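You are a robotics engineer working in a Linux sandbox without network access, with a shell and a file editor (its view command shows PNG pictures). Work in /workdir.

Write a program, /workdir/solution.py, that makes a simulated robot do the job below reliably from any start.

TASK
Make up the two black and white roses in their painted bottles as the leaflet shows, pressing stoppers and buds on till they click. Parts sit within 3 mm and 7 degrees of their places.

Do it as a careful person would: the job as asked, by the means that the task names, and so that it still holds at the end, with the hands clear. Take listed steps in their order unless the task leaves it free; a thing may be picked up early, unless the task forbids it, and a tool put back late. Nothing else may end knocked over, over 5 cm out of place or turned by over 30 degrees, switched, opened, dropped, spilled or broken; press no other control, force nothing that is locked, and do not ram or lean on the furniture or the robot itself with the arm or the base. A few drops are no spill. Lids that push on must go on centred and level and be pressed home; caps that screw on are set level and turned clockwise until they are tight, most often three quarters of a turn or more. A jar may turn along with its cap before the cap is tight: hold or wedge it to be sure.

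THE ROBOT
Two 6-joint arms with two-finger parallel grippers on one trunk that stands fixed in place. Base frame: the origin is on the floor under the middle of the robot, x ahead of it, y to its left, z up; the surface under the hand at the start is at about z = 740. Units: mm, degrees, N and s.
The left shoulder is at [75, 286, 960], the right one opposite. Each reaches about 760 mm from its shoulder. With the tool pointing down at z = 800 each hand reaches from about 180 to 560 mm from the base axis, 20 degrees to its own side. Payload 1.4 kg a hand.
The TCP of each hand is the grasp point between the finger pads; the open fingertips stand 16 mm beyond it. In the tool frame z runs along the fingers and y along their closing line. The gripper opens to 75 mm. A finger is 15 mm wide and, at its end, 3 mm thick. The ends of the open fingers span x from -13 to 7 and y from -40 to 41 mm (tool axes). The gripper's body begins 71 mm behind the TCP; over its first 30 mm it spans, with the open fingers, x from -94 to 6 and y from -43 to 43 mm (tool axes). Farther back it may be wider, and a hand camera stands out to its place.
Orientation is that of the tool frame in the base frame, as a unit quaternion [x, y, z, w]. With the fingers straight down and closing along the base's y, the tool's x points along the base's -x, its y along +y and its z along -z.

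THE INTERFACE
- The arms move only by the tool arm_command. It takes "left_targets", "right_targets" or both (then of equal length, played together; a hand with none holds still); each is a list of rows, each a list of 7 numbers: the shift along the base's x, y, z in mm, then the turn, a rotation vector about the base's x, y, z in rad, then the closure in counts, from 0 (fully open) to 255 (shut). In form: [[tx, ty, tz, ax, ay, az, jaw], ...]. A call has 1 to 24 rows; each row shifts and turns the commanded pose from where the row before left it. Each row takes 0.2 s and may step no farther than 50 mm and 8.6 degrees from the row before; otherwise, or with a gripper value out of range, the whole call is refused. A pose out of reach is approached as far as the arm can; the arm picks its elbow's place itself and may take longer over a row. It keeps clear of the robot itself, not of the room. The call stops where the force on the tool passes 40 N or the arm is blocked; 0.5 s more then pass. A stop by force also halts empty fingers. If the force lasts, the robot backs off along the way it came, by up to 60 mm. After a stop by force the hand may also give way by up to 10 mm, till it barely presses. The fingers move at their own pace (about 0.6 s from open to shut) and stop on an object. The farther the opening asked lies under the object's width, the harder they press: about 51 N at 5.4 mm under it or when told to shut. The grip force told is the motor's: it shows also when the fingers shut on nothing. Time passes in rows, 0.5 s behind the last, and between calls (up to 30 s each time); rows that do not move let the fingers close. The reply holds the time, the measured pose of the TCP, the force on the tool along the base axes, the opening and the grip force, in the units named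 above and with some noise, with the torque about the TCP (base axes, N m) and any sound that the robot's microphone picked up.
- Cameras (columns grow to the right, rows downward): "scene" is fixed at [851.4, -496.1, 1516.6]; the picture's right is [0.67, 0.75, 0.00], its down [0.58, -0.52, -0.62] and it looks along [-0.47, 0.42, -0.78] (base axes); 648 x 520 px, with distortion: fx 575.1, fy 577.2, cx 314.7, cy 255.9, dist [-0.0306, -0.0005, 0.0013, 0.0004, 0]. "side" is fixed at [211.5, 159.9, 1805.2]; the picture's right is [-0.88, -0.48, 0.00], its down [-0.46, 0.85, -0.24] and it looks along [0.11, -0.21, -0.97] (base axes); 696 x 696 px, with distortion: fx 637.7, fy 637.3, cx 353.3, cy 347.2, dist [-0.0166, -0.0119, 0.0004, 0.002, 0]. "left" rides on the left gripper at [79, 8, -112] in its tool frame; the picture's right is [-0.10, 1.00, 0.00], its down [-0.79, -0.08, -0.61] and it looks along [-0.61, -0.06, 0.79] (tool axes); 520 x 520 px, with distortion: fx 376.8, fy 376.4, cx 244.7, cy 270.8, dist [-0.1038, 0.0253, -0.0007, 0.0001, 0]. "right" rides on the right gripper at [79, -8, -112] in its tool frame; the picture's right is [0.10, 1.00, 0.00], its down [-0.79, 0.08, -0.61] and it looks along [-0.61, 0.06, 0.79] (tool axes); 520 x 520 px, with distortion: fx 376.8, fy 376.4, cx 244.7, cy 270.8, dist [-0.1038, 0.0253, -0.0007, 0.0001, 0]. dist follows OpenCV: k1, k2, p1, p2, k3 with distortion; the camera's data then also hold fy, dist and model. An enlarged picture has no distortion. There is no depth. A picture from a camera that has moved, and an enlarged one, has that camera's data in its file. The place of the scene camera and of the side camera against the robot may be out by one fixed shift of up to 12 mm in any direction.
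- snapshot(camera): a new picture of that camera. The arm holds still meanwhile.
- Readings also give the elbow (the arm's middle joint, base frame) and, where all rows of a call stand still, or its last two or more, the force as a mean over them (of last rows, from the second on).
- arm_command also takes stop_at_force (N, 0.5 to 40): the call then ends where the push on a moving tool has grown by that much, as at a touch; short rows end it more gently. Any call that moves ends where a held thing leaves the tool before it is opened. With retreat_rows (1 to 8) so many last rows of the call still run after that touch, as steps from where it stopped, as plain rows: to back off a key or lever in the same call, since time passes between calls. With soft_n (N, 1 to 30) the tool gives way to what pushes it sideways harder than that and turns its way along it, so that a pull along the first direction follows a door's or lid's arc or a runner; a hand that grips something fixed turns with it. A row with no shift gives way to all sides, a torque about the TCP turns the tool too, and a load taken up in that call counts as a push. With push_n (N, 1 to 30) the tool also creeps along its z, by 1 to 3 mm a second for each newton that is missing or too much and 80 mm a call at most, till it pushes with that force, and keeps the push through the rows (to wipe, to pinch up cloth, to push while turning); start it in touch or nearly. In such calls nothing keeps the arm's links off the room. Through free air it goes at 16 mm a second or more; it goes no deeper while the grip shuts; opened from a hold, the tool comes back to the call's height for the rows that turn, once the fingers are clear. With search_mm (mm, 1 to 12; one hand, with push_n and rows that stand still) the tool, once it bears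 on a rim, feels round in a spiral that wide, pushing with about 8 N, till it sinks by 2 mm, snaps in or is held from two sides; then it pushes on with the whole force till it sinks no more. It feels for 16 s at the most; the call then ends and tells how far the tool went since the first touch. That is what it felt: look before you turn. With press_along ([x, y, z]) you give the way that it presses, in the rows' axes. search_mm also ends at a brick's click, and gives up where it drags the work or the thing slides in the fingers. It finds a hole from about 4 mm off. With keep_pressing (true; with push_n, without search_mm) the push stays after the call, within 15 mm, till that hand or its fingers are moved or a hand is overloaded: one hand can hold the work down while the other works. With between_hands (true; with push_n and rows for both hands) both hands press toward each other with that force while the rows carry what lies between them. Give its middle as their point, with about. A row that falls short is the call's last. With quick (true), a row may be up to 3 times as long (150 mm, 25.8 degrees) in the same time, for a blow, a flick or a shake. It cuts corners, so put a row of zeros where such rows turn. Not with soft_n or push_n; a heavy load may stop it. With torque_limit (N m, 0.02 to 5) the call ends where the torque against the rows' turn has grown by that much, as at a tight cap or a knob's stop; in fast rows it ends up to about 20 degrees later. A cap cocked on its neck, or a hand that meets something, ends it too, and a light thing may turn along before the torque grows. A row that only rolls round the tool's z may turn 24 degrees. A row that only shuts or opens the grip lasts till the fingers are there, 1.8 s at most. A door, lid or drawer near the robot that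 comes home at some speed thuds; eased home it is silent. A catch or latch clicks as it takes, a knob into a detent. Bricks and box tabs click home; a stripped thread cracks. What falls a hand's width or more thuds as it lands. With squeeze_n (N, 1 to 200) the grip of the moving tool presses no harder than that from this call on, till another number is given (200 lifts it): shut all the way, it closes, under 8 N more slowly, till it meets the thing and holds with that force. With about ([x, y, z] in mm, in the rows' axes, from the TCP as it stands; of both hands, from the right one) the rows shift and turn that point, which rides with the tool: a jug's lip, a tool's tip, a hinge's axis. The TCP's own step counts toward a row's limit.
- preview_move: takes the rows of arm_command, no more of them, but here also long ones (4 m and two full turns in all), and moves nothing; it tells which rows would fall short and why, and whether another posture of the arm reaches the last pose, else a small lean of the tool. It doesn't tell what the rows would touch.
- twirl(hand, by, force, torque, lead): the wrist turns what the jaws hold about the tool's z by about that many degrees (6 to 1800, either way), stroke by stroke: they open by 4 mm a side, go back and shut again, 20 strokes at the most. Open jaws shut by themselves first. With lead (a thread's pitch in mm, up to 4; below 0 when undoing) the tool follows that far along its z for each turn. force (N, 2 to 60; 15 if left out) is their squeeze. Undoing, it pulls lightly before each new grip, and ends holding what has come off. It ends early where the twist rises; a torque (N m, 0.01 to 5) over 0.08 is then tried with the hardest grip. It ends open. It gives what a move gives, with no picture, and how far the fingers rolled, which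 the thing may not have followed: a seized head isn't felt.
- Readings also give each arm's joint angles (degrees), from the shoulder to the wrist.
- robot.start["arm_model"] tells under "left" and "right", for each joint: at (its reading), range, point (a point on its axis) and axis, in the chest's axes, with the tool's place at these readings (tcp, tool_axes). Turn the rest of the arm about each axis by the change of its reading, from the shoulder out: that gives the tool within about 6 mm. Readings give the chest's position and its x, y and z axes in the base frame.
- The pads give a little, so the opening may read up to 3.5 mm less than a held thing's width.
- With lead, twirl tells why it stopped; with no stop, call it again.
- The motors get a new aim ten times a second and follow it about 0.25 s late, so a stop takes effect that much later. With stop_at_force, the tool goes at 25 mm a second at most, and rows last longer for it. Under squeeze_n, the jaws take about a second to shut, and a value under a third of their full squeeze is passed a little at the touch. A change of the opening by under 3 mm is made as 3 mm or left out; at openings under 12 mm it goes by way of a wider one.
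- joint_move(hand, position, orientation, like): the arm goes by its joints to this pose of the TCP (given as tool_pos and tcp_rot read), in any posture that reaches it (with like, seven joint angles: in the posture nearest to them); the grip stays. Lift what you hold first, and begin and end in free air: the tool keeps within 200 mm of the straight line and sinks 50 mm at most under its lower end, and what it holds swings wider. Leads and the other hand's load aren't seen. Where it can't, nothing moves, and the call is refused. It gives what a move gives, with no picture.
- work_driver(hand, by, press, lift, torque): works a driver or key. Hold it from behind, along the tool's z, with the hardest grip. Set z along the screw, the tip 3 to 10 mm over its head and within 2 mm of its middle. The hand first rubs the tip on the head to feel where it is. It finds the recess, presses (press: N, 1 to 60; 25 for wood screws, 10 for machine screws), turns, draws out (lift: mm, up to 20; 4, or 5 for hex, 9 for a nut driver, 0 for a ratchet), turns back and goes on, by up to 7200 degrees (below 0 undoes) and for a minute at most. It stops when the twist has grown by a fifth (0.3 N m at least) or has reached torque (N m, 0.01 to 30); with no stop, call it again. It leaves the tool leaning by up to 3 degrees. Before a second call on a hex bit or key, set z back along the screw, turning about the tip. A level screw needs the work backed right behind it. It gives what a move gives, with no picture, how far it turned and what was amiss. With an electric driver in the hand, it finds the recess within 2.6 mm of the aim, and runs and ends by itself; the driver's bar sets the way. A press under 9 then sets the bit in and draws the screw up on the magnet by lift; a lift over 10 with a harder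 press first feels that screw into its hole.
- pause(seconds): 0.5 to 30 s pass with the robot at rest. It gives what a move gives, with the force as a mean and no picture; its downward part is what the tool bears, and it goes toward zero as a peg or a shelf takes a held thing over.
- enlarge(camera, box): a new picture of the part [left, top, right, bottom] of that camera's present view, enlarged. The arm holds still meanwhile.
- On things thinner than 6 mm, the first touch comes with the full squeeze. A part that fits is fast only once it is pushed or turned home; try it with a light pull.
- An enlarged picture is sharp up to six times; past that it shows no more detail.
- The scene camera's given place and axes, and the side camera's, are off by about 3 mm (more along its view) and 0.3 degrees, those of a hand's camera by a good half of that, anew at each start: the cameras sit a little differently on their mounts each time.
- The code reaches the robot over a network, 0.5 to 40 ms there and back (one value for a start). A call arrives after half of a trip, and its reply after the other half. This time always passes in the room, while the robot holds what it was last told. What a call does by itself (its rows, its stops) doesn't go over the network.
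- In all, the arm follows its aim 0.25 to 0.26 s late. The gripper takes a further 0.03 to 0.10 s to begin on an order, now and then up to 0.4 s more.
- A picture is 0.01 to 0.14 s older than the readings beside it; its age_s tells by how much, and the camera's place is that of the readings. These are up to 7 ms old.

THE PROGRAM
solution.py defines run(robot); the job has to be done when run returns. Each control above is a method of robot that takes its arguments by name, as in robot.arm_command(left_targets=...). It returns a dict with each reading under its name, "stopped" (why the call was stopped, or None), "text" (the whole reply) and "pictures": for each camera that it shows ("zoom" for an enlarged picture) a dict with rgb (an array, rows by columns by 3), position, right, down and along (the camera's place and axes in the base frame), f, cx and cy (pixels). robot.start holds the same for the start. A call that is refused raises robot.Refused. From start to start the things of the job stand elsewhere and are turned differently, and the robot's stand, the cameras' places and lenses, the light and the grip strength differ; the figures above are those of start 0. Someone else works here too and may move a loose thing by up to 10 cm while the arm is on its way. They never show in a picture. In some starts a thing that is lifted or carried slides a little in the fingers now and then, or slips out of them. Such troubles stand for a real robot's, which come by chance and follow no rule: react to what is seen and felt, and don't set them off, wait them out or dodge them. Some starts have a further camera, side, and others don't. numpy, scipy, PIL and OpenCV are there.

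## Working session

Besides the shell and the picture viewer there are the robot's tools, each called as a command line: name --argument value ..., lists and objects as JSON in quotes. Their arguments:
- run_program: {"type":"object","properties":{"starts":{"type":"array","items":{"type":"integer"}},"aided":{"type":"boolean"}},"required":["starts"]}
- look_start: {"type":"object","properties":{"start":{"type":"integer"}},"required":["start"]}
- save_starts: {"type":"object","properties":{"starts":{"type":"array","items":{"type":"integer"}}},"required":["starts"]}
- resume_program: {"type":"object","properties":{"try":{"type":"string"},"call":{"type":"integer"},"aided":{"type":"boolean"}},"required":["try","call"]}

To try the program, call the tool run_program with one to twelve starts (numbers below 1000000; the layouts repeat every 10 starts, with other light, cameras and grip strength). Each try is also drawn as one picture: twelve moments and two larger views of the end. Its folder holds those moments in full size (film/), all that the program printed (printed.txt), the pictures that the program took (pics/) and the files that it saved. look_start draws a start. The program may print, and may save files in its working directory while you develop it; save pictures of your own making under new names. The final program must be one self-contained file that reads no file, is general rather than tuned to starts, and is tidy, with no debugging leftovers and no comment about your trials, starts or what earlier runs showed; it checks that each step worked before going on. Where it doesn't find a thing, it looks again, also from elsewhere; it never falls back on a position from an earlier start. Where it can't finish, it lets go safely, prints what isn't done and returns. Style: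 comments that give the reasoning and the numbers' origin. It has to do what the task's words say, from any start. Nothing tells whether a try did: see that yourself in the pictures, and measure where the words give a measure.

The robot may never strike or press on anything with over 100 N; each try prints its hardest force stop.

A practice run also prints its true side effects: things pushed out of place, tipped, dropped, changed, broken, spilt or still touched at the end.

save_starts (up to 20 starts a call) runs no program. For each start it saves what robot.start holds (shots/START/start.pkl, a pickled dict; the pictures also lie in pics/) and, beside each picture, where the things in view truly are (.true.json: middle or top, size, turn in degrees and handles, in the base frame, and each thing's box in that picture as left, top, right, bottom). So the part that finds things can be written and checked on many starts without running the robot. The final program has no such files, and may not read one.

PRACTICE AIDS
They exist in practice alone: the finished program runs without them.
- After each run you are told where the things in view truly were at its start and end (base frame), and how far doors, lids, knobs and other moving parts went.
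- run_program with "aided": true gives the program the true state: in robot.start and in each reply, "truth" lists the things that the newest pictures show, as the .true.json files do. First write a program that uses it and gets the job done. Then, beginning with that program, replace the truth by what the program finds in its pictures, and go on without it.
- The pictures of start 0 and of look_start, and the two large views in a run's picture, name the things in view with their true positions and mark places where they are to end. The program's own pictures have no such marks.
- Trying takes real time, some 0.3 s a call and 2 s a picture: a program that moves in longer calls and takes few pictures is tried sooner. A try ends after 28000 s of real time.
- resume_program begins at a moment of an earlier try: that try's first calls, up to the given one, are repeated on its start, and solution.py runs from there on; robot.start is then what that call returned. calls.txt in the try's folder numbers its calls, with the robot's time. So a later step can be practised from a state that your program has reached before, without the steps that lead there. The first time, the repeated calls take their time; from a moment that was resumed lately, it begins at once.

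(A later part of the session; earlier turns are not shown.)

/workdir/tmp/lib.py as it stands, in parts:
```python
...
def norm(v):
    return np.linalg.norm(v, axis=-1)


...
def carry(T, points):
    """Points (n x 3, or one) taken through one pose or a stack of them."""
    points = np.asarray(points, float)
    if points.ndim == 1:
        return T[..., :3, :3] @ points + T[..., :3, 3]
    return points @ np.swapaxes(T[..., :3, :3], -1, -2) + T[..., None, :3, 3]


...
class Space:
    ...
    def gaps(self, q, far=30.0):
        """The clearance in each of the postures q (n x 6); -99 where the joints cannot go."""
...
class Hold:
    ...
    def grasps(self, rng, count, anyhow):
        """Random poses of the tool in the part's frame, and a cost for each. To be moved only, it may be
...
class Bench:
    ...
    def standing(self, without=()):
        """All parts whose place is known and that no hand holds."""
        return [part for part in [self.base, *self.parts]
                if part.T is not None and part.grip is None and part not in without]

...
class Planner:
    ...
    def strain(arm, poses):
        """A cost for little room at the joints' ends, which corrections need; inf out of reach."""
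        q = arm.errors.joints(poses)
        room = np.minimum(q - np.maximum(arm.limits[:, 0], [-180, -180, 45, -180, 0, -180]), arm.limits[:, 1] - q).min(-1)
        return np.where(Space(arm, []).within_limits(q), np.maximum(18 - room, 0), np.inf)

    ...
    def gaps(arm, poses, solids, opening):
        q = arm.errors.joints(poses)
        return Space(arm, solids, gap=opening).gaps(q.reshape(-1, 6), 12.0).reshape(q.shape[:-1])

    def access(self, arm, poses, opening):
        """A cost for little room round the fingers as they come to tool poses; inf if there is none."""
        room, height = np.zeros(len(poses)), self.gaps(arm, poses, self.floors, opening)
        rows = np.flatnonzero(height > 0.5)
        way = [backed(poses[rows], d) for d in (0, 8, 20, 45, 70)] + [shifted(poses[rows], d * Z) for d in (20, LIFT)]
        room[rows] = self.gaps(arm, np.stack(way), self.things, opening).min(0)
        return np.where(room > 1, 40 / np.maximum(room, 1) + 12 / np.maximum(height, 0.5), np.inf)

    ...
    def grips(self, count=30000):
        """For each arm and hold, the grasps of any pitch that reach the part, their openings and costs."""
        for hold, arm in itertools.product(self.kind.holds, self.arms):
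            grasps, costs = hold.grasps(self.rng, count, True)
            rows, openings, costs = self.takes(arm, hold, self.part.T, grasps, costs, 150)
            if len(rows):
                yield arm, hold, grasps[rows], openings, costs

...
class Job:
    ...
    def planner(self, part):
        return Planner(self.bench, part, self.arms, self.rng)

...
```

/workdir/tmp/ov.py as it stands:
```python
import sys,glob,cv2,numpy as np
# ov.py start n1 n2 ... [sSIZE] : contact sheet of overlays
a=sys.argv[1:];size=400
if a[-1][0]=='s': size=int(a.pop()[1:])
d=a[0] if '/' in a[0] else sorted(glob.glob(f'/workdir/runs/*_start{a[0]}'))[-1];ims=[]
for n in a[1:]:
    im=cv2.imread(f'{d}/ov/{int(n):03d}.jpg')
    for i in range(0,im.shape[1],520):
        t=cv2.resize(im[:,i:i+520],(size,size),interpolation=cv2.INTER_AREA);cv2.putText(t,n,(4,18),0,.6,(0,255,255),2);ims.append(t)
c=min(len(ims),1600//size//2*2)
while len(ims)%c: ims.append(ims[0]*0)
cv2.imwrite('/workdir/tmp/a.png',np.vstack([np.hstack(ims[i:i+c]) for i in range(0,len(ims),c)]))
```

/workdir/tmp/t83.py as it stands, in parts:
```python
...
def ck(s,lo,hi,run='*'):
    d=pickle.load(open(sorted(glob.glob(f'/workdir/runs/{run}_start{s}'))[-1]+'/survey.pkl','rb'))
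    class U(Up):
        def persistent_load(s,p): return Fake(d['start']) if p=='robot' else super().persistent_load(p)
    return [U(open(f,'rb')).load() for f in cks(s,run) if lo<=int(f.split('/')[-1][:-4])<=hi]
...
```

run_program --starts '[140,141,142,143,144,145,146,147,148,149,151,161]' --aided true

```text
start 140: the program ran to its end; ended at 2386 s after 1382 calls; force stops 0; side effects: none; picture: runs/029_start140/film.png
truly, at the start (base frame, mm): bud bottle middle [638.0, 108.0, 792.0], turned 115.0 degrees; leaf sprig middle [563.0, 183.0, 763.0], turned -6.0 degrees; stem sleeve middle [609.0, -130.0, 754.0], turned -140.0 degrees; calyx middle [414.0, 149.0, 754.0], turned 61.0 degrees; large petal cup middle [412.0, -339.0, 762.0], turned 69.0 degrees; medium petal cup middle [303.0, 102.0, 762.0], turned 9.0 degrees; small petal cup middle [625.0, -328.0, 752.0], turned -91.0 degrees; bud bottle middle [633.0, -259.0, 787.0], turned 148.0 degrees; leaf sprig middle [292.0, -281.0, 763.0], turned -4.0 degrees; stem sleeve middle [269.0, 237.0, 754.0], turned 75.0 degrees; calyx middle [293.0, -129.0, 754.0], turned 60.0 degrees; large petal cup middle [379.0, 333.0, 762.0], turned 114.0 degrees; medium petal cup middle [486.0, -175.0, 762.0], turned -146.0 degrees; small petal cup middle [272.0, 49.0, 752.0], turned -76.0 degrees; name plate middle [545.0, -5.0, 772.0], turned -90.0 degrees; stopper stem middle [525.0, 235.0, 809.0], turned -90.0 degrees
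truly, at the end (base frame, mm): bud bottle middle [433.0, 46.0, 818.0], turned 73.0 degrees; leaf sprig middle [434.0, 46.0, 902.0], turned -91.0 degrees; stem sleeve middle [433.0, -57.0, 902.0], turned -92.0 degrees; calyx middle [433.0, 46.0, 941.0], turned 11.0 degrees; large petal cup middle [433.0, 46.0, 959.0], turned -169.0 degrees; medium petal cup middle [433.0, 46.0, 965.0], turned 123.0 degrees; small petal cup middle [433.0, 46.0, 971.0], turned 2.0 degrees; bud bottle middle [433.0, -57.0, 808.0], turned 79.0 degrees; leaf sprig middle [433.0, -57.0, 882.0], turned -89.0 degrees; stem sleeve middle [433.0, 46.0, 922.0], turned 131.0 degrees; calyx middle [433.0, -57.0, 921.0], turned -22.0 degrees; large petal cup middle [433.0, -57.0, 939.0], turned -34.0 degrees; medium petal cup middle [433.0, -57.0, 945.0], turned 3.0 degrees; small petal cup middle [433.0, -57.0, 951.0], turned 80.0 degrees; name plate middle [392.0, -5.0, 781.0], turned -90.0 degrees; stopper stem middle [433.0, 46.0, 920.0], turned -134.0 degrees
Trying again: the white medium cup slipped out of the fingers
Both roses are made up.
calls 1382 clock 2385.8

start 141: the program ran to its end; ended at 2190 s after 1250 calls; force stops 0; side effects: none; picture: runs/029_start141/film.png
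truly, at the start (base frame, mm): bud bottle middle [545.0, 95.0, 806.0], turned -104.0 degrees; leaf sprig middle [663.0, 256.0, 754.0], turned -12.0 degrees; stem sleeve middle [354.0, -97.0, 763.0], turned -175.0 degrees; calyx middle [491.0, 155.0, 754.0], turned 70.0 degrees; large petal cup middle [458.0, -286.0, 762.0], turned -72.0 degrees; medium petal cup middle [272.0, 288.0, 755.0], turned 156.0 degrees; small petal cup middle [571.0, -407.0, 752.0], turned -86.0 degrees; bud bottle middle [541.0, -67.0, 796.0], turned 180.0 degrees; leaf sprig middle [643.0, -368.0, 754.0], turned -28.0 degrees; stem sleeve middle [309.0, 114.0, 763.0], turned -137.0 degrees; calyx middle [520.0, -401.0, 745.0], turned -115.0 degrees; large petal cup middle [395.0, 330.0, 762.0], turned 93.0 degrees; medium petal cup middle [459.0, -175.0, 762.0], turned 100.0 degrees; small petal cup middle [409.0, 143.0, 761.0], turned 65.0 degrees; name plate middle [545.0, -5.0, 772.0], turned -90.0 degrees; stopper stem middle [525.0, 235.0, 809.0], turned -90.0 degrees
truly, at the end (base frame, mm): bud bottle middle [433.0, 47.0, 818.0], turned -66.0 degrees; leaf sprig middle [433.0, 46.0, 902.0], turned -91.0 degrees; stem sleeve middle [434.0, -58.0, 902.0], turned 168.0 degrees; calyx middle [433.0, 47.0, 941.0], turned 93.0 degrees; large petal cup middle [433.0, 46.0, 959.0], turned -23.0 degrees; medium petal cup middle [433.0, 47.0, 965.0], turned 66.0 degrees; small petal cup middle [433.0, 47.0, 971.0], turned 49.0 degrees; bud bottle middle [434.0, -57.0, 808.0], turned 130.0 degrees; leaf sprig middle [434.0, -57.0, 882.0], turned 90.0 degrees; stem sleeve middle [433.0, 46.0, 922.0], turned -73.0 degrees; calyx middle [434.0, -58.0, 921.0], turned -80.0 degrees;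 large petal cup middle [434.0, -57.0, 939.0], turned 117.0 degrees; medium petal cup middle [434.0, -57.0, 945.0], turned 134.0 degrees; small petal cup middle [434.0, -57.0, 951.0], turned 25.0 degrees; name plate middle [392.0, -5.0, 781.0], turned -90.0 degrees; stopper stem middle [433.0, 47.0, 920.0], turned -139.0 degrees
Trying again: the black large cup slid in the fingers to where it is thinner
Trying again: the black large cup slipped out of the fingers
Both roses are made up.
calls 1250 clock 2190.2

start 142: the program ran to its end; ended at 2251 s after 1372 calls; force stops 0; side effects: none; picture: runs/029_start142/film.png
truly, at the start (base frame, mm): bud bottle middle [664.0, 203.0, 763.0], turned -93.0 degrees; leaf sprig middle [521.0, 70.0, 763.0], turned 146.0 degrees; stem sleeve middle [479.0, -289.0, 763.0], turned 70.0 degrees; calyx middle [347.0, 195.0, 754.0], turned -78.0 degrees; large petal cup middle [514.0, -167.0, 762.0], turned 78.0 degrees; medium petal cup middle [488.0, 152.0, 762.0], turned 84.0 degrees; small petal cup middle [321.0, -157.0, 761.0], turned 120.0 degrees; bud bottle middle [639.0, -85.0, 778.0], turned 108.0 degrees; leaf sprig middle [334.0, -358.0, 763.0], turned -8.0 degrees; stem sleeve middle [315.0, 248.0, 763.0], turned -96.0 degrees; calyx middle [368.0, -285.0, 754.0], turned -17.0 degrees; large petal cup middle [289.0, 326.0, 762.0], turned -92.0 degrees; medium petal cup middle [638.0, -381.0, 753.0], turned 30.0 degrees; small petal cup middle [273.0, 91.0, 753.0], turned -99.0 degrees; name plate middle [545.0, -5.0, 772.0], turned -90.0 degrees; stopper stem middle [525.0, 235.0, 809.0], turned -90.0 degrees
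truly, at the end (base frame, mm): bud bottle middle [434.0, 47.0, 818.0], turned -62.0 degrees; leaf sprig middle [434.0, 47.0, 902.0], turned 89.0 degrees; stem sleeve middle [434.0, -56.0, 902.0], turned 43.0 degrees; calyx middle [434.0, 48.0, 941.0], turned -2.0 degrees; large petal cup middle [434.0, 48.0, 959.0], turned 98.0 degrees; medium petal cup middle [434.0, 47.0, 965.0], turned 71.0 degrees; small petal cup middle [434.0, 47.0, 971.0], turned 178.0 degrees; bud bottle middle [434.0, -56.0, 808.0], turned 108.0 degrees; leaf sprig middle [434.0, -57.0, 882.0], turned 91.0 degrees; stem sleeve middle [434.0, 47.0, 922.0], turned -79.0 degrees; calyx middle [434.0, -56.0, 921.0], turned 47.0 degrees; large petal cup middle [434.0, -57.0, 939.0], turned 123.0 degrees; medium petal cup middle [434.0, -57.0, 945.0], turned 3.0 degrees; small petal cup middle [434.0, -56.0, 951.0], turned -171.0 degrees; name plate middle [393.0, -4.0, 781.0], turned -90.0 degrees; stopper stem middle [434.0, 47.0, 920.0], turned 20.0 degrees
Both roses are made up.
calls 1372 clock 2250.7

start 143: the program ran to its end; ended at 2564 s after 1468 calls; force stops 0; side effects: none; picture: runs/029_start143/film.png
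truly, at the start (base frame, mm): bud bottle middle [729.0, 295.0, 797.0], turned 47.0 degrees; leaf sprig middle [656.0, 160.0, 750.0], turned -101.0 degrees; stem sleeve middle [481.0, -232.0, 763.0], turned -77.0 degrees; calyx middle [437.0, 305.0, 754.0], turned 98.0 degrees; large petal cup middle [364.0, -278.0, 762.0], turned 42.0 degrees; medium petal cup middle [323.0, 348.0, 756.0], turned -73.0 degrees; small petal cup middle [379.0, -156.0, 761.0], turned 148.0 degrees; bud bottle middle [509.0, -181.0, 796.0], turned 30.0 degrees; leaf sprig middle [414.0, -210.0, 763.0], turned 7.0 degrees; stem sleeve middle [538.0, 230.0, 763.0], turned -112.0 degrees; calyx middle [341.0, -83.0, 754.0], turned 100.0 degrees; large petal cup middle [503.0, 345.0, 762.0], turned 10.0 degrees; medium petal cup middle [575.0, -45.0, 762.0], turned 166.0 degrees; small petal cup middle [319.0, 262.0, 752.0], turned -35.0 degrees; name plate middle [595.0, 45.0, 772.0], turned -90.0 degrees; stopper stem middle [575.0, 285.0, 809.0], turned -90.0 degrees
truly, at the end (base frame, mm): bud bottle middle [483.0, 97.0, 818.0], turned 9.0 degrees; leaf sprig middle [483.0, 97.0, 902.0], turned -91.0 degrees; stem sleeve middle [484.0, -8.0, 902.0], turned -130.0 degrees; calyx middle [484.0, 97.0, 941.0], turned 29.0 degrees; large petal cup middle [484.0, 97.0, 959.0], turned 163.0 degrees; medium petal cup middle [484.0, 98.0, 965.0], turned -161.0 degrees; small petal cup middle [484.0, 97.0, 971.0], turned -154.0 degrees; bud bottle middle [484.0, -7.0, 808.0], turned 49.0 degrees; leaf sprig middle [484.0, -7.0, 882.0], turned 90.0 degrees; stem sleeve middle [484.0, 97.0, 922.0], turned -152.0 degrees; calyx middle [484.0, -7.0, 921.0], turned 57.0 degrees; large petal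 cup middle [484.0, -8.0, 939.0], turned -119.0 degrees; medium petal cup middle [484.0, -7.0, 945.0], turned 106.0 degrees; small petal cup middle [484.0, -7.0, 951.0], turned 75.0 degrees; name plate middle [442.0, 45.0, 781.0], turned -90.0 degrees; stopper stem middle [483.0, 97.0, 920.0], turned -148.0 degrees
Trying again: the green leaf sprig does not sit right
Trying again: the black medium cup is not where it should be
Both roses are made up.
calls 1468 clock 2563.9

start 144: the program ran to its end; ended at 1865 s after 1066 calls; force stops 0; side effects: none; picture: runs/029_start144/film.png
truly, at the start (base frame, mm): bud bottle middle [500.0, 270.0, 806.0], turned 3.0 degrees; leaf sprig middle [564.0, 5.0, 763.0], turned -6.0 degrees; stem sleeve middle [550.0, -209.0, 763.0], turned -80.0 degrees; calyx middle [440.0, 134.0, 754.0], turned -172.0 degrees; large petal cup middle [311.0, -154.0, 762.0], turned -21.0 degrees; medium petal cup middle [312.0, 57.0, 762.0], turned -65.0 degrees; small petal cup middle [510.0, -158.0, 761.0], turned -19.0 degrees; bud bottle middle [497.0, -222.0, 796.0], turned -150.0 degrees; leaf sprig middle [540.0, -407.0, 763.0], turned -151.0 degrees; stem sleeve middle [343.0, -46.0, 763.0], turned 129.0 degrees; calyx middle [458.0, -284.0, 754.0], turned 117.0 degrees; large petal cup middle [405.0, 214.0, 762.0], turned 87.0 degrees; medium petal cup middle [389.0, -214.0, 762.0], turned -114.0 degrees; small petal cup middle [298.0, 281.0, 761.0], turned 58.0 degrees; name plate middle [545.0, -55.0, 772.0], turned -90.0 degrees; stopper stem middle [525.0, 185.0, 809.0], turned -90.0 degrees
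truly, at the end (base frame, mm): bud bottle middle [433.0, -3.0, 818.0], turned -2.0 degrees; leaf sprig middle [433.0, -4.0, 902.0], turned -90.0 degrees; stem sleeve middle [433.0, -107.0, 902.0], turned -40.0 degrees; calyx middle [433.0, -4.0, 941.0], turned -123.0 degrees; large petal cup middle [433.0, -4.0, 959.0], turned -66.0 degrees; medium petal cup middle [433.0, -4.0, 965.0], turned -84.0 degrees; small petal cup middle [433.0, -4.0, 971.0], turned -99.0 degrees; bud bottle middle [433.0, -107.0, 808.0], turned 136.0 degrees; leaf sprig middle [433.0, -107.0, 882.0], turned -90.0 degrees; stem sleeve middle [433.0, -4.0, 922.0], turned 103.0 degrees; calyx middle [433.0, -107.0, 921.0], turned 169.0 degrees; large petal cup middle [433.0, -107.0, 939.0], turned 90.0 degrees; medium petal cup middle [433.0, -107.0, 945.0], turned -61.0 degrees; small petal cup middle [433.0, -107.0, 951.0], turned 53.0 degrees; name plate middle [392.0, -55.0, 781.0], turned -90.0 degrees; stopper stem middle [433.0, -3.0, 920.0], turned -122.0 degrees
Both roses are made up.
calls 1066 clock 1865.1

start 145: the program ran to its end; ended at 1988 s after 1117 calls; force stops 0; side effects: none; picture: runs/029_start145/film.png
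truly, at the start (base frame, mm): bud bottle middle [592.0, 108.0, 806.0], turned -98.0 degrees; leaf sprig middle [618.0, 322.0, 763.0], turned -95.0 degrees; stem sleeve middle [627.0, -186.0, 763.0], turned 165.0 degrees; calyx middle [526.0, 286.0, 754.0], turned -56.0 degrees; large petal cup middle [380.0, -61.0, 762.0], turned -146.0 degrees; medium petal cup middle [322.0, 215.0, 755.0], turned -82.0 degrees; small petal cup middle [357.0, -146.0, 761.0], turned -34.0 degrees; bud bottle middle [519.0, -145.0, 796.0], turned 111.0 degrees; leaf sprig middle [612.0, -334.0, 755.0], turned -86.0 degrees; stem sleeve middle [321.0, 272.0, 746.0], turned -90.0 degrees; calyx middle [680.0, -239.0, 745.0], turned 127.0 degrees; large petal cup middle [315.0, 67.0, 754.0], turned 122.0 degrees; medium petal cup middle [520.0, -281.0, 762.0], turned 56.0 degrees; small petal cup middle [445.0, 306.0, 761.0], turned 20.0 degrees; name plate middle [595.0, 45.0, 772.0], turned -90.0 degrees; stopper stem middle [575.0, 285.0, 809.0], turned -90.0 degrees
truly, at the end (base frame, mm): bud bottle middle [483.0, 97.0, 818.0], turned -68.0 degrees; leaf sprig middle [482.0, 97.0, 902.0], turned -89.0 degrees; stem sleeve middle [483.0, -7.0, 902.0], turned 143.0 degrees; calyx middle [482.0, 97.0, 941.0], turned -131.0 degrees; large petal cup middle [482.0, 97.0, 959.0], turned 162.0 degrees; medium petal cup middle [482.0, 97.0, 965.0], turned -160.0 degrees; small petal cup middle [482.0, 97.0, 971.0], turned 14.0 degrees; bud bottle middle [483.0, -7.0, 808.0], turned 78.0 degrees; leaf sprig middle [483.0, -7.0, 882.0], turned 91.0 degrees; stem sleeve middle [482.0, 97.0, 922.0], turned -114.0 degrees; calyx middle [483.0, -7.0, 921.0], turned 116.0 degrees; large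 petal cup middle [483.0, -7.0, 939.0], turned 61.0 degrees; medium petal cup middle [483.0, -7.0, 945.0], turned 131.0 degrees; small petal cup middle [483.0, -7.0, 951.0], turned -30.0 degrees; name plate middle [442.0, 45.0, 781.0], turned -90.0 degrees; stopper stem middle [483.0, 97.0, 920.0], turned -102.0 degrees
Trying again: the green leaf sprig is not where it should be
Both roses are made up.
calls 1117 clock 1987.8

start 146: the program ran to its end; ended at 1901 s after 1153 calls; force stops 0; side effects: none; picture: runs/029_start146/film.png
truly, at the start (base frame, mm): bud bottle middle [518.0, 114.0, 806.0], turned 82.0 degrees; leaf sprig middle [573.0, 282.0, 763.0], turned -83.0 degrees; stem sleeve middle [364.0, -334.0, 763.0], turned 148.0 degrees; calyx middle [370.0, 119.0, 754.0], turned 60.0 degrees; large petal cup middle [440.0, -195.0, 762.0], turned 143.0 degrees; medium petal cup middle [460.0, 238.0, 762.0], turned -129.0 degrees; small petal cup middle [501.0, -407.0, 752.0], turned 24.0 degrees; bud bottle middle [566.0, -122.0, 796.0], turned 117.0 degrees; leaf sprig middle [392.0, -133.0, 763.0], turned -2.0 degrees; stem sleeve middle [473.0, 184.0, 763.0], turned -25.0 degrees; calyx middle [404.0, -281.0, 754.0], turned 30.0 degrees; large petal cup middle [295.0, 219.0, 762.0], turned 73.0 degrees; medium petal cup middle [643.0, -270.0, 753.0], turned -178.0 degrees; small petal cup middle [273.0, 85.0, 753.0], turned 143.0 degrees; name plate middle [545.0, -5.0, 772.0], turned -90.0 degrees; stopper stem middle [525.0, 235.0, 809.0], turned -90.0 degrees
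truly, at the end (base frame, mm): bud bottle middle [433.0, 46.0, 818.0], turned 109.0 degrees; leaf sprig middle [433.0, 46.0, 902.0], turned -90.0 degrees; stem sleeve middle [433.0, -57.0, 902.0], turned -120.0 degrees; calyx middle [433.0, 46.0, 941.0], turned 137.0 degrees; large petal cup middle [433.0, 46.0, 959.0], turned 135.0 degrees; medium petal cup middle [433.0, 46.0, 965.0], turned -174.0 degrees; small petal cup middle [433.0, 46.0, 971.0], turned 94.0 degrees; bud bottle middle [433.0, -58.0, 808.0], turned -158.0 degrees; leaf sprig middle [433.0, -58.0, 882.0], turned 90.0 degrees; stem sleeve middle [433.0, 46.0, 922.0], turned -100.0 degrees; calyx middle [433.0, -57.0, 921.0], turned -5.0 degrees; large petal cup middle [433.0, -57.0, 939.0], turned -15.0 degrees; medium petal cup middle [433.0, -57.0, 945.0], turned -171.0 degrees; small petal cup middle [433.0, -58.0, 951.0], turned 106.0 degrees; name plate middle [392.0, -5.0, 781.0], turned -90.0 degrees; stopper stem middle [433.0, 46.0, 920.0], turned -169.0 degrees
Both roses are made up.
calls 1153 clock 1901.1

start 147: the program ran to its end; ended at 2315 s after 1333 calls; force stops 0; side effects: none; picture: runs/029_start147/film.png
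truly, at the start (base frame, mm): bud bottle middle [574.0, 47.0, 806.0], turned 179.0 degrees; leaf sprig middle [596.0, 228.0, 755.0], turned -177.0 degrees; stem sleeve middle [406.0, -203.0, 763.0], turned -9.0 degrees; calyx middle [265.0, 135.0, 745.0], turned -1.0 degrees; large petal cup middle [344.0, -335.0, 762.0], turned 136.0 degrees; medium petal cup middle [369.0, 183.0, 762.0], turned 17.0 degrees; small petal cup middle [526.0, -128.0, 761.0], turned 125.0 degrees; bud bottle middle [525.0, -215.0, 796.0], turned -90.0 degrees; leaf sprig middle [645.0, -407.0, 754.0], turned -39.0 degrees; stem sleeve middle [485.0, 230.0, 763.0], turned 119.0 degrees; calyx middle [327.0, -168.0, 754.0], turned 36.0 degrees; large petal cup middle [430.0, 265.0, 762.0], turned -90.0 degrees; medium petal cup middle [598.0, -265.0, 756.0], turned -115.0 degrees; small petal cup middle [294.0, -25.0, 761.0], turned -55.0 degrees; name plate middle [545.0, -55.0, 772.0], turned -90.0 degrees; stopper stem middle [525.0, 185.0, 809.0], turned -90.0 degrees
truly, at the end (base frame, mm): bud bottle middle [433.0, -2.0, 818.0], turned -163.0 degrees; leaf sprig middle [433.0, -2.0, 902.0], turned 89.0 degrees; stem sleeve middle [433.0, -107.0, 902.0], turned 60.0 degrees; calyx middle [433.0, -2.0, 941.0], turned -130.0 degrees; large petal cup middle [433.0, -2.0, 959.0], turned -102.0 degrees; medium petal cup middle [433.0, -2.0, 965.0], turned 34.0 degrees; small petal cup middle [433.0, -2.0, 971.0], turned 113.0 degrees; bud bottle middle [433.0, -107.0, 808.0], turned 18.0 degrees; leaf sprig middle [432.0, -107.0, 882.0], turned 90.0 degrees; stem sleeve middle [433.0, -2.0, 922.0], turned 122.0 degrees; calyx middle [433.0, -107.0, 921.0], turned -6.0 degrees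; large petal cup middle [433.0, -107.0, 939.0], turned -159.0 degrees; medium petal cup middle [432.0, -107.0, 945.0], turned 178.0 degrees; small petal cup middle [433.0, -107.0, 951.0], turned -134.0 degrees; name plate middle [392.0, -55.0, 781.0], turned -90.0 degrees; stopper stem middle [433.0, -2.0, 920.0], turned -118.0 degrees
Trying again: the green calyx is not where it should be
Trying again: the white medium cup is not where it should be
Both roses are made up.
calls 1333 clock 2315.1

start 148: the program ran to its end; ended at 1459 s after 796 calls; force stops 0; side effects: none; picture: runs/029_start148/film.png
truly, at the start (base frame, mm): bud bottle middle [646.0, 162.0, 784.0], turned 122.0 degrees; leaf sprig middle [525.0, 365.0, 763.0], turned 0.0 degrees; stem sleeve middle [616.0, -232.0, 754.0], turned 163.0 degrees; calyx middle [276.0, 129.0, 748.0], turned 107.0 degrees; large petal cup middle [426.0, -245.0, 762.0], turned -127.0 degrees; medium petal cup middle [468.0, 281.0, 762.0], turned 160.0 degrees; small petal cup middle [496.0, -145.0, 761.0], turned -115.0 degrees; bud bottle middle [408.0, -97.0, 796.0], turned -137.0 degrees; leaf sprig middle [299.0, -180.0, 763.0], turned 152.0 degrees; stem sleeve middle [296.0, 276.0, 763.0], turned -51.0 degrees; calyx middle [581.0, -360.0, 745.0], turned -173.0 degrees; large petal cup middle [367.0, 300.0, 762.0], turned -116.0 degrees; medium petal cup middle [597.0, -93.0, 755.0], turned 144.0 degrees; small petal cup middle [343.0, 156.0, 761.0], turned 116.0 degrees; name plate middle [545.0, 45.0, 772.0], turned -90.0 degrees; stopper stem middle [525.0, 285.0, 809.0], turned -90.0 degrees
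truly, at the end (base frame, mm): bud bottle middle [433.0, 98.0, 818.0], turned -153.0 degrees; leaf sprig middle [433.0, 98.0, 903.0], turned -90.0 degrees; stem sleeve middle [433.0, -7.0, 902.0], turned -131.0 degrees; calyx middle [276.0, 129.0, 748.0], turned 107.0 degrees; large petal cup middle [426.0, -245.0, 762.0], turned -127.0 degrees; medium petal cup middle [468.0, 281.0, 762.0], turned 160.0 degrees; small petal cup middle [496.0, -145.0, 761.0], turned -115.0 degrees; bud bottle middle [433.0, -7.0, 808.0], turned 129.0 degrees; leaf sprig middle [432.0, -7.0, 883.0], turned 90.0 degrees; stem sleeve middle [433.0, 98.0, 922.0], turned -13.0 degrees; calyx middle [581.0, -360.0, 745.0], turned -173.0 degrees; large petal cup middle [367.0, 300.0, 762.0], turned -116.0 degrees; medium petal cup middle [597.0, -93.0, 755.0], turned 147.0 degrees; small petal cup middle [483.0, 217.0, 761.0], turned -180.0 degrees; name plate middle [392.0, 45.0, 781.0], turned -90.0 degrees; stopper stem middle [433.0, 98.0, 920.0], turned -71.0 degrees
Trying again: no grip reaches the green calyx
Trying again: no grip reaches the green calyx
Trying again: no grip reaches the green calyx
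Trying again: no grip reaches the green calyx
Trying again: no grip reaches the green calyx
Trying again: no grip reaches the green calyx
Trying again: no grip reaches the green calyx
Trying again: no grip reaches the green calyx
Trying again: no grip reaches the green calyx
Trying again: no grip reaches the green calyx
Not in place: green calyx, green calyx, white large cup, black large cup, black medium cup, white medium cup, white small cup, black small cup, black bud, white bud
KeyboardInterrupt too many troubles ['run2536', 'run2447', 'work2429', 'persist2414', 'note2492'] 796

start 149: the program ran to its end; ended at 1955 s after 1152 calls; force stops 0; side effects: none; picture: runs/029_start149/film.png
truly, at the start (base frame, mm): bud bottle middle [587.0, 47.0, 806.0], turned -117.0 degrees; leaf sprig middle [657.0, 254.0, 754.0], turned -143.0 degrees; stem sleeve middle [385.0, -168.0, 763.0], turned 111.0 degrees; calyx middle [489.0, 122.0, 754.0], turned -89.0 degrees; large petal cup middle [352.0, -231.0, 762.0], turned 95.0 degrees; medium petal cup middle [388.0, 58.0, 762.0], turned -103.0 degrees; small petal cup middle [341.0, -374.0, 761.0], turned 145.0 degrees; bud bottle middle [517.0, -319.0, 796.0], turned 110.0 degrees; leaf sprig middle [488.0, -235.0, 763.0], turned 152.0 degrees; stem sleeve middle [380.0, -3.0, 763.0], turned 125.0 degrees; calyx middle [402.0, -309.0, 754.0], turned 127.0 degrees; large petal cup middle [392.0, 242.0, 762.0], turned 65.0 degrees; medium petal cup middle [667.0, -399.0, 753.0], turned 29.0 degrees; small petal cup middle [434.0, 136.0, 761.0], turned 90.0 degrees; name plate middle [595.0, -55.0, 772.0], turned -90.0 degrees; stopper stem middle [575.0, 185.0, 809.0], turned -90.0 degrees
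truly, at the end (base frame, mm): bud bottle middle [484.0, -3.0, 818.0], turned -118.0 degrees; leaf sprig middle [484.0, -3.0, 902.0], turned 89.0 degrees; stem sleeve middle [482.0, -107.0, 902.0], turned 31.0 degrees; calyx middle [483.0, -3.0, 941.0], turned 4.0 degrees; large petal cup middle [483.0, -4.0, 959.0], turned 86.0 degrees; medium petal cup middle [483.0, -4.0, 965.0], turned 168.0 degrees; small petal cup middle [483.0, -4.0, 971.0], turned -76.0 degrees; bud bottle middle [483.0, -107.0, 808.0], turned 36.0 degrees; leaf sprig middle [482.0, -107.0, 882.0], turned -90.0 degrees; stem sleeve middle [484.0, -3.0, 922.0], turned 136.0 degrees; calyx middle [482.0, -107.0, 921.0], turned -141.0 degrees; large petal cup middle [482.0, -107.0, 939.0], turned 17.0 degrees; medium petal cup middle [482.0, -107.0, 945.0], turned 85.0 degrees; small petal cup middle [482.0, -107.0, 951.0], turned 47.0 degrees; name plate middle [442.0, -55.0, 781.0], turned -90.0 degrees; stopper stem middle [483.0, -3.0, 920.0], turned -168.0 degrees
Trying again: the black large cup is not where it should be
Both roses are made up.
calls 1152 clock 1954.8

start 151: the program ran to its end; ended at 1983 s after 1131 calls; force stops 0; side effects: none; picture: runs/029_start151/film.png
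truly, at the start (base frame, mm): bud bottle middle [545.0, 95.0, 806.0], turned -104.0 degrees; leaf sprig middle [663.0, 256.0, 754.0], turned -12.0 degrees; stem sleeve middle [354.0, -97.0, 763.0], turned -175.0 degrees; calyx middle [491.0, 155.0, 754.0], turned 70.0 degrees; large petal cup middle [458.0, -286.0, 762.0], turned -72.0 degrees; medium petal cup middle [272.0, 288.0, 755.0], turned 156.0 degrees; small petal cup middle [571.0, -407.0, 752.0], turned -86.0 degrees; bud bottle middle [541.0, -67.0, 796.0], turned 180.0 degrees; leaf sprig middle [643.0, -368.0, 754.0], turned -28.0 degrees; stem sleeve middle [309.0, 114.0, 763.0], turned -137.0 degrees; calyx middle [520.0, -401.0, 745.0], turned -115.0 degrees; large petal cup middle [395.0, 330.0, 762.0], turned 93.0 degrees; medium petal cup middle [459.0, -175.0, 762.0], turned 100.0 degrees; small petal cup middle [409.0, 143.0, 761.0], turned 65.0 degrees; name plate middle [545.0, -5.0, 772.0], turned -90.0 degrees; stopper stem middle [525.0, 235.0, 809.0], turned -90.0 degrees
truly, at the end (base frame, mm): bud bottle middle [433.0, 47.0, 818.0], turned 139.0 degrees; leaf sprig middle [433.0, 47.0, 902.0], turned -90.0 degrees; stem sleeve middle [433.0, -57.0, 902.0], turned -94.0 degrees; calyx middle [433.0, 47.0, 941.0], turned 50.0 degrees; large petal cup middle [433.0, 47.0, 959.0], turned -77.0 degrees; medium petal cup middle [433.0, 47.0, 965.0], turned 93.0 degrees; small petal cup middle [433.0, 47.0, 971.0], turned 24.0 degrees; bud bottle middle [433.0, -57.0, 808.0], turned 136.0 degrees; leaf sprig middle [433.0, -57.0, 882.0], turned 91.0 degrees; stem sleeve middle [433.0, 47.0, 922.0], turned -50.0 degrees; calyx middle [433.0, -57.0, 921.0], turned -26.0 degrees;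 large petal cup middle [433.0, -57.0, 939.0], turned 95.0 degrees; medium petal cup middle [433.0, -57.0, 945.0], turned 106.0 degrees; small petal cup middle [433.0, -57.0, 951.0], turned 93.0 degrees; name plate middle [392.0, -5.0, 781.0], turned -90.0 degrees; stopper stem middle [433.0, 47.0, 920.0], turned 161.0 degrees
Both roses are made up.
calls 1131 clock 1983.3

start 161: the program ran to its end; ended at 1852 s after 1024 calls; force stops 0; side effects: none; picture: runs/029_start161/film.png
truly, at the start (base frame, mm): bud bottle middle [545.0, 95.0, 806.0], turned -104.0 degrees; leaf sprig middle [663.0, 256.0, 754.0], turned -12.0 degrees; stem sleeve middle [354.0, -97.0, 763.0], turned -175.0 degrees; calyx middle [491.0, 155.0, 754.0], turned 70.0 degrees; large petal cup middle [458.0, -286.0, 762.0], turned -72.0 degrees; medium petal cup middle [272.0, 288.0, 755.0], turned 156.0 degrees; small petal cup middle [571.0, -407.0, 752.0], turned -86.0 degrees; bud bottle middle [541.0, -67.0, 796.0], turned 180.0 degrees; leaf sprig middle [643.0, -368.0, 754.0], turned -28.0 degrees; stem sleeve middle [309.0, 114.0, 763.0], turned -137.0 degrees; calyx middle [520.0, -401.0, 745.0], turned -115.0 degrees; large petal cup middle [395.0, 330.0, 762.0], turned 93.0 degrees; medium petal cup middle [459.0, -175.0, 762.0], turned 100.0 degrees; small petal cup middle [409.0, 143.0, 761.0], turned 65.0 degrees; name plate middle [545.0, -5.0, 772.0], turned -90.0 degrees; stopper stem middle [525.0, 235.0, 809.0], turned -90.0 degrees
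truly, at the end (base frame, mm): bud bottle middle [433.0, 46.0, 818.0], turned -159.0 degrees; leaf sprig middle [434.0, 46.0, 902.0], turned -89.0 degrees; stem sleeve middle [433.0, -57.0, 902.0], turned 117.0 degrees; calyx middle [434.0, 47.0, 941.0], turned 68.0 degrees; large petal cup middle [434.0, 47.0, 959.0], turned 4.0 degrees; medium petal cup middle [433.0, 46.0, 965.0], turned 53.0 degrees; small petal cup middle [433.0, 46.0, 971.0], turned 48.0 degrees; bud bottle middle [433.0, -57.0, 808.0], turned -106.0 degrees; leaf sprig middle [433.0, -57.0, 882.0], turned 91.0 degrees; stem sleeve middle [434.0, 46.0, 922.0], turned -97.0 degrees; calyx middle [433.0, -57.0, 921.0], turned 18.0 degrees; large petal cup middle [433.0, -57.0, 939.0], turned 17.0 degrees; medium petal cup middle [433.0, -57.0, 945.0], turned 142.0 degrees; small petal cup middle [433.0, -57.0, 951.0], turned 30.0 degrees; name plate middle [392.0, -5.0, 781.0], turned -90.0 degrees; stopper stem middle [433.0, 46.0, 920.0], turned -125.0 degrees
Both roses are made up.
calls 1024 clock 1852.1
```

```bash
cd /workdir; grep -n -E "attempt|TROUBLE|inspect|plan " runs/029_start148/log.txt | cut -c1-260 | tail -50; cat tmp/t83.py; ls runs/029_start148/ck
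```

```text
122: 459  766.7 attempt white stopper stem 
123: 465  785.0 inspect white stopper stem support=[0.78] moved=[1.1,0.1,-0.7] tilt=0.2 #42
124: 465  785.0 plan white stopper stem arm=right pitch=-19.9 width=5.9 opening=21.9 drop=0.5 cost=7.0 goal=[420.6,-7.9,842.4] tilt=0.8 
152: 525  871.7 attempt green leaf sprig 
153: 531  887.6 inspect green leaf sprig support=[0.76] moved=[2.2,-0.4,0.1] tilt=0.3 #50
154: 531  887.6 plan green leaf sprig arm=left pitch=-28.2 width=13.2 opening=29.2 drop=0.5 cost=9.2 goal=[419.1,98.5,888.5] tilt=0.4 
174: 578  958.7 attempt green leaf sprig 
175: 585  975.1 inspect green leaf sprig support=[0.78] moved=[-0.3,-0.1,0.0] tilt=0.4 #57
176: 585  975.1 plan green leaf sprig arm=right pitch=-30.5 width=13.2 opening=20.2 drop=0.5 cost=23.5 goal=[420.9,-8.3,869.1] tilt=1.1 
193: 631 1050.7 attempt green sleeve 
194: 636 1062.2 inspect green sleeve support=[0.86] moved=[-0.1,-0.4,0.8] tilt=0.1 #63
195: 636 1062.2 plan green sleeve arm=left pitch=-24.4 width=12.5 opening=28.5 drop=0.5 cost=7.6 goal=[419.1,98.6,908.5] tilt=0.4 
215: 676 1127.0 attempt green sleeve 
216: 682 1143.8 inspect green sleeve support=[0.84] moved=[1.0,0.2,-0.4] tilt=0.1 #70
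217: 682 1143.8 plan green sleeve arm=right pitch=-27.9 width=12.5 opening=28.5 drop=0.5 cost=8.9 goal=[421.2,-8.6,889.1] tilt=1.1 
233: 717 1204.4 attempt green calyx 
234: 722 1217.1 inspect green calyx support=[0.79] moved=[0.1,0.3,-0.4] tilt=60.1 #76
235: 722 1217.1 attempt black small cup 
236: 728 1237.3 inspect black small cup support=[0.66] moved=[0.1,0.6,-0.8] tilt=0.5 #77
237: 728 1237.3 plan black small cup arm=left pitch=4.3 width=29.8 opening=45.8 drop=None cost=10.4 goal=[472.2,214.6,749.6] tilt=0.0 
242: 746 1279.6 attempt green calyx 
243: 753 1295.1 inspect green calyx support=[0.77] moved=[0.2,0.3,-0.2] tilt=60.0 #80
244: 753 1295.1 TROUBLE  what=Trouble('no grip reaches the green calyx') where=['<lambda>2429', 'advance2376', 'plan1891', 'best_set_down1858'] 
245: 753 1295.1 attempt green calyx 
246: 758 1312.7 inspect green calyx support=[0.77] moved=[-0.4,-0.7,-0.1] tilt=60.1 #81
247: 758 1312.7 TROUBLE  what=Trouble('no grip reaches the green calyx') where=['<lambda>2429', 'advance2376', 'plan1891', 'best_set_down1858'] 
248: 758 1312.7 attempt green calyx 
249: 762 1327.6 inspect green calyx support=[0.79] moved=[-1.6,1.0,1.4] tilt=59.9 #82
250: 762 1327.6 TROUBLE  what=Trouble('no grip reaches the green calyx') where=['<lambda>2429', 'advance2376', 'plan1891', 'best_set_down1858'] 
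251: 762 1327.6 attempt green calyx 
252: 766 1343.5 inspect green calyx support=[0.79] moved=[1.2,-0.0,-1.3] tilt=60.0 #83
253: 766 1343.5 TROUBLE  what=Trouble('no grip reaches the green calyx') where=['<lambda>2429', 'advance2376', 'plan1891', 'best_set_down1858'] 
254: 766 1343.5 attempt green calyx 
255: 771 1363.7 inspect green calyx support=[0.77] moved=[0.0,-0.4,-0.2] tilt=60.2 #84
256: 771 1363.7 TROUBLE  what=Trouble('no grip reaches the green calyx') where=['<lambda>2429', 'advance2376', 'plan1891', 'best_set_down1858'] 
257: 771 1363.7 attempt green calyx 
258: 776 1383.1 inspect green calyx support=[0.79] moved=[-0.8,0.3,0.5] tilt=59.9 #85
259: 776 1383.1 TROUBLE  what=Trouble('no grip reaches the green calyx') where=['<lambda>2429', 'advance2376', 'plan1891', 'best_set_down1858'] 
260: 776 1383.1 attempt green calyx 
261: 781 1400.8 inspect green calyx support=[0.77] moved=[1.5,0.1,0.3] tilt=60.1 #86
262: 781 1400.8 TROUBLE  what=Trouble('no grip reaches the green calyx') where=['<lambda>2429', 'advance2376', 'plan1891', 'best_set_down1858'] 
263: 781 1400.8 attempt green calyx 
264: 786 1417.2 inspect green calyx support=[0.79] moved=[0.6,-0.3,-0.1] tilt=60.1 #87
265: 786 1417.2 TROUBLE  what=Trouble('no grip reaches the green calyx') where=['<lambda>2429', 'advance2376', 'plan1891', 'best_set_down1858'] 
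266: 786 1417.2 attempt green calyx 
267: 791 1436.4 inspect green calyx support=[0.75] moved=[-0.7,-0.3,-0.0] tilt=60.2 #88
268: 791 1436.4 TROUBLE  what=Trouble('no grip reaches the green calyx') where=['<lambda>2429', 'advance2376', 'plan1891', 'best_set_down1858'] 
269: 791 1436.4 attempt green calyx 
270: 795 1450.3 inspect green calyx support=[0.79] moved=[-0.0,0.6,0.3] tilt=60.0 #89
271:795 TROUBLE {'what': "Trouble('no grip reaches the green calyx')", 'where': "['<lambda>2429', 'advance2376', 'plan1891', 'best_set_down1858']"}
from dev import *
import dev
def ck(s,lo,hi,run='*'):
    d=pickle.load(open(sorted(glob.glob(f'/workdir/runs/{run}_start{s}'))[-1]+'/survey.pkl','rb'))
    class U(Up):
        def persistent_load(s,p): return Fake(d['start']) if p=='robot' else super().persistent_load(p)
    return [U(open(f,'rb')).load() for f in cks(s,run) if lo<=int(f.split('/')[-1][:-4])<=hi]
if __name__=='__main__':
  for s,lo,hi in ((83,532,532),(83,625,625),(73,430,430),(73,523,523)):
    for job,c in ck(s,lo,hi,'027'):
        p=next(p for p in job.bench.parts if not p.done);pl=job.plan
        def room(g,op):
            hand=hand_spheres(op,1);return clearance(p.kind.hulls[1:],carry(g,hand[:,:3]),hand[:,3])
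        print(s,c,'failed plan: room %.1f'%room(pl.grasp[None],pl.opening)[0],'tip',carry(pl.grasp,11*Z).round(1),p.middle.round())
        P=job.planner(p)
        for arm,hold,g,op,cost in P.grips():
            r=np.array([room(x[None],o)[0] for x,o in zip(g,op)]);i=np.argsort(-r)[:3]
            print('  ',arm.name,hold.heights,len(g),'room best',r[i].round(1),'cost',cost[i].round(),'cheapest',cost.min().round(),r[cost.argmin()].round(1))
        for k in range(2):
            t=time.time();pl=P.plan();print('   plan room %.1f'%room(pl.grasp[None],pl.opening)[0],pl.opening,carry(pl.grasp,11*Z).round(1),'pitch %d'%np.degrees(np.arctan2(pl.grasp[2,0],-pl.grasp[2,2])),'%.0fs'%(time.time()-t))
153.pkl
180.pkl
199.pkl
320.pkl
395.pkl
459.pkl
525.pkl
578.pkl
631.pkl
676.pkl
717.pkl
722.pkl
746.pkl
753.pkl
758.pkl
762.pkl
766.pkl
771.pkl
776.pkl
781.pkl
786.pkl
791.pkl
81.pkl
```

```bash
cd /workdir; for s in 140 141 142 143 144 145 146 147 149 151 161; do echo "== $s clicks $(grep -c ' click ' runs/029_start$s/log.txt) attempts $(grep -c ' attempt ' runs/029_start$s/log.txt)"; grep TROUBLE runs/029_start$s/log.txt | cut -c1-220; done
```

```text
== 140 clicks 4 attempts 23
1040 1736.5 TROUBLE  what=Trouble('the white medium cup slipped out of the fingers') where=['<lambda>2429', 'advance2393', 'put_in2327', 'move1935', 'go468', 'play410', 'mind_load419'] 
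== 141 clicks 4 attempts 23
 783 1315.5 TROUBLE  what=Trouble('the black large cup slid in the fingers to where it is thinner') where=['<lambda>2429', 'advance2393', 'put_in2327', 'move1935', 'go468', 'play410', 'mind_load422'] 
 784 1317.2 TROUBLE  what=Trouble('the black large cup slipped out of the fingers') where=['<lambda>2429', 'advance2368', 'back_off1961', 'glide482', 'go468', 'play410', 'mind_load419'] 
== 142 clicks 4 attempts 21
== 143 clicks 4 attempts 26
 642 1049.3 TROUBLE  what=Trouble('the green leaf sprig does not sit right') where=['<lambda>2429', 'advance2396', 'check2357'] 
1070 1790.6 TROUBLE  what=Trouble('the black medium cup is not where it should be') where=['<lambda>2429', 'advance2374', 'inspect2052'] 
== 144 clicks 4 attempts 20
== 145 clicks 4 attempts 21
 372  627.1 TROUBLE  what=Trouble('the green leaf sprig is not where it should be') where=['<lambda>2429', 'advance2374', 'inspect2052'] 
== 146 clicks 4 attempts 19
== 147 clicks 4 attempts 24
 682 1132.2 TROUBLE  what=Trouble('the green calyx is not where it should be') where=['<lambda>2429', 'advance2384', 'take2082', 'approach2073'] 
 977 1639.2 TROUBLE  what=Trouble('the white medium cup is not where it should be') where=['<lambda>2429', 'advance2374', 'inspect2052'] 
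== 149 clicks 4 attempts 21
 749 1218.7 TROUBLE  what=Trouble('the black large cup is not where it should be') where=['<lambda>2429', 'advance2374', 'inspect2052'] 
== 151 clicks 4 attempts 21
== 161 clicks 4 attempts 20
```

```bash
cd /workdir/tmp; cat > t148.py <<'EOF'
from t83 import *
import t83
np.set_printoptions(precision=1,suppress=True,linewidth=160)
for job,c in ck(148,753,758,'029'):
    p=next(p for p in job.bench.parts if not p.done)
    print(c,p,p.middle,'axis',p.T[:3,2]*100,'board',job.bench.board[:3,3], 'clutter',[(s.low,s.high) for s in job.bench.clutter])
    print('low z',carry(p.T,p.kind.rim)[:,2].min())
    P=job.planner(p)
    for o in job.bench.standing([p]):
        if norm(o.middle-p.middle)<160: print('  near',o,o.middle)
    for arm in job.arms:
        hold=p.kind.holds[0]
        g,cost=hold.grasps(job.rng,250000,True)
        picks=p.T@g
        st=P.strain(arm,picks);ok=np.isfinite(st)
        print(arm.name,'reach',ok.sum())
        picks=picks[ok][:6000]
        for op in (38,29):
            fl=P.gaps(arm,picks,P.floors,op)
            print('  op',op,'floor>0.5',(fl>0.5).sum(),'best',np.sort(fl)[-3:])
            pk=picks[fl>0.5]
            if len(pk):
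                a=P.access(arm,pk,op);print('   access',np.isfinite(a).sum())
                print('   trunk',(P.gaps(arm,pk,[],op)>1).sum(),'things',(P.gaps(arm,pk,P.things,op)>1).sum())
    t=time.time();print([(a.name,len(g)) for a,h,g,o,c in P.grips()],[(a.name,len(g)) for a,h,g,o,c in P.grips(250000)],time.time()-t)
EOF
python3 t148.py; grep -h -A3 "inspect green calyx.*tilt=\(5\|6\)" ../runs/02[67]_start*8/log.txt | cut -c1-220
```

```text
753 green calyx [264.3 129.  747. ] axis [-72.6  47.3  49.9] board [412.5  44.7 748.8] clutter [(array([499., 416., 744.]), array([635.1, 476.1, 780.1])), (array([735., 328., 772.]), array([767.1, 476.1, 780.1])), (array([ 531., -480.,  744.]), array([ 695.1, -399.9,  780.1])), (array([ 251., -480.,  744.]), array([ 419.1, -359.9,  780.1]))]
low z 738.5190417066173
  near black name plate [379.5  45.1 781.1]
left reach 32582
  op 38 floor>0.5 7 best [1.1 1.9 2.4]
   access 4
   trunk 7 things 4
  op 29 floor>0.5 3 best [1.  1.1 1.6]
   access 2
   trunk 3 things 2
right reach 34027
  op 38 floor>0.5 9 best [1.3 1.7 2. ]
   access 1
   trunk 7 things 1
  op 29 floor>0.5 9 best [1.2 1.2 1.9]
   access 2
   trunk 8 things 2
[('left', 1)] [] 5.284732818603516
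758 green calyx [264.  128.3 747. ] axis [-72.4  47.7  49.9] board [412.5  44.7 748.8] clutter [(array([499., 416., 744.]), array([635.1, 476.1, 780.1])), (array([735., 328., 772.]), array([767.1, 476.1, 780.1])), (array([ 531., -480.,  744.]), array([ 695.1, -399.9,  780.1])), (array([ 251., -480.,  744.]), array([ 419.1, -359.9,  780.1]))]
low z 738.4449030259988
  near black name plate [379.5  45.1 781.1]
left reach 33017
  op 38 floor>0.5 3 best [0.6 1.  1.9]
   access 2
   trunk 3 things 2
  op 29 floor>0.5 3 best [0.5 0.7 1. ]
   access 2
   trunk 3 things 2
right reach 34268
  op 38 floor>0.5 2 best [0.4 0.5 1.6]
   access 1
   trunk 2 things 1
  op 29 floor>0.5 3 best [0.5 0.7 1. ]
   access 1
   trunk 3 things 2
[('left', 1)] [] 5.412198066711426
 974 1518.0 inspect green calyx support=[0.8] moved=[-0.0,-0.5,0.1] tilt=60.2 #92
 974 1518.0 plan green calyx arm=left pitch=71.2 width=22.1 opening=38.1 drop=None cost=39.7 goal=[376.4,216.1,754.9] tilt=59.1 
 976 1525.8 approach green calyx support=0.77 seen=[0.75] moved=[-0.1,0.8,0.0,0.2,0.0,0.1] #93
 979 1531.4 at grasp  miss=[0.8,0.7,-0.1,-0.7,-0.2,0.2] 
--
 998 1569.8 inspect green calyx support=[0.8] moved=[-0.1,0.7,-0.1] tilt=59.8 #95
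 998 1569.8 plan green calyx arm=left pitch=-40.6 width=22.1 opening=38.1 drop=0.5 cost=34.7 goal=[421.6,98.3,936.6] tilt=0.3 
1000 1573.9 approach green calyx support=0.82 seen=[0.8] moved=[1.1,-0.1,0.0,0.1,-0.3,-0.1] #96
1003 1579.5 at grasp  miss=[-0.3,0.2,-0.3,0.9,-0.8,1.1] 
--
 634 1109.3 inspect green calyx support=[0.79] moved=[-0.5,1.5,0.1] tilt=60.3 #71
 634 1109.3 plan green calyx arm=left pitch=74.3 width=22.1 opening=38.1 drop=None cost=42.1 goal=[374.4,218.6,754.8] tilt=59.1 
 636 1117.7 approach green calyx support=0.68 seen=[0.77] moved=[-0.0,-0.6,-0.0,-0.1,0.1,-0.1] #72
 641 1126.0 at grasp  miss=[-0.7,0.1,-0.5,-0.5,0.8,0.7] 
--
 658 1161.9 inspect green calyx support=[0.05] moved=[1.8,1.3,-1.9] tilt=60.6 #74
 658 1161.9 TROUBLE  what=Trouble('the green calyx is not where it should be') where=['<lambda>2388', 'advance2339', 'inspect2021'] 
 658 1161.9 attempt green calyx 
 725 1288.6 base  at=[412.9,45.2,748.7] support=[0.47,0.35] 
```

```bash
cd /workdir/tmp; python3 ov.py 148 80 80 s420
```

```text
(no output)
```

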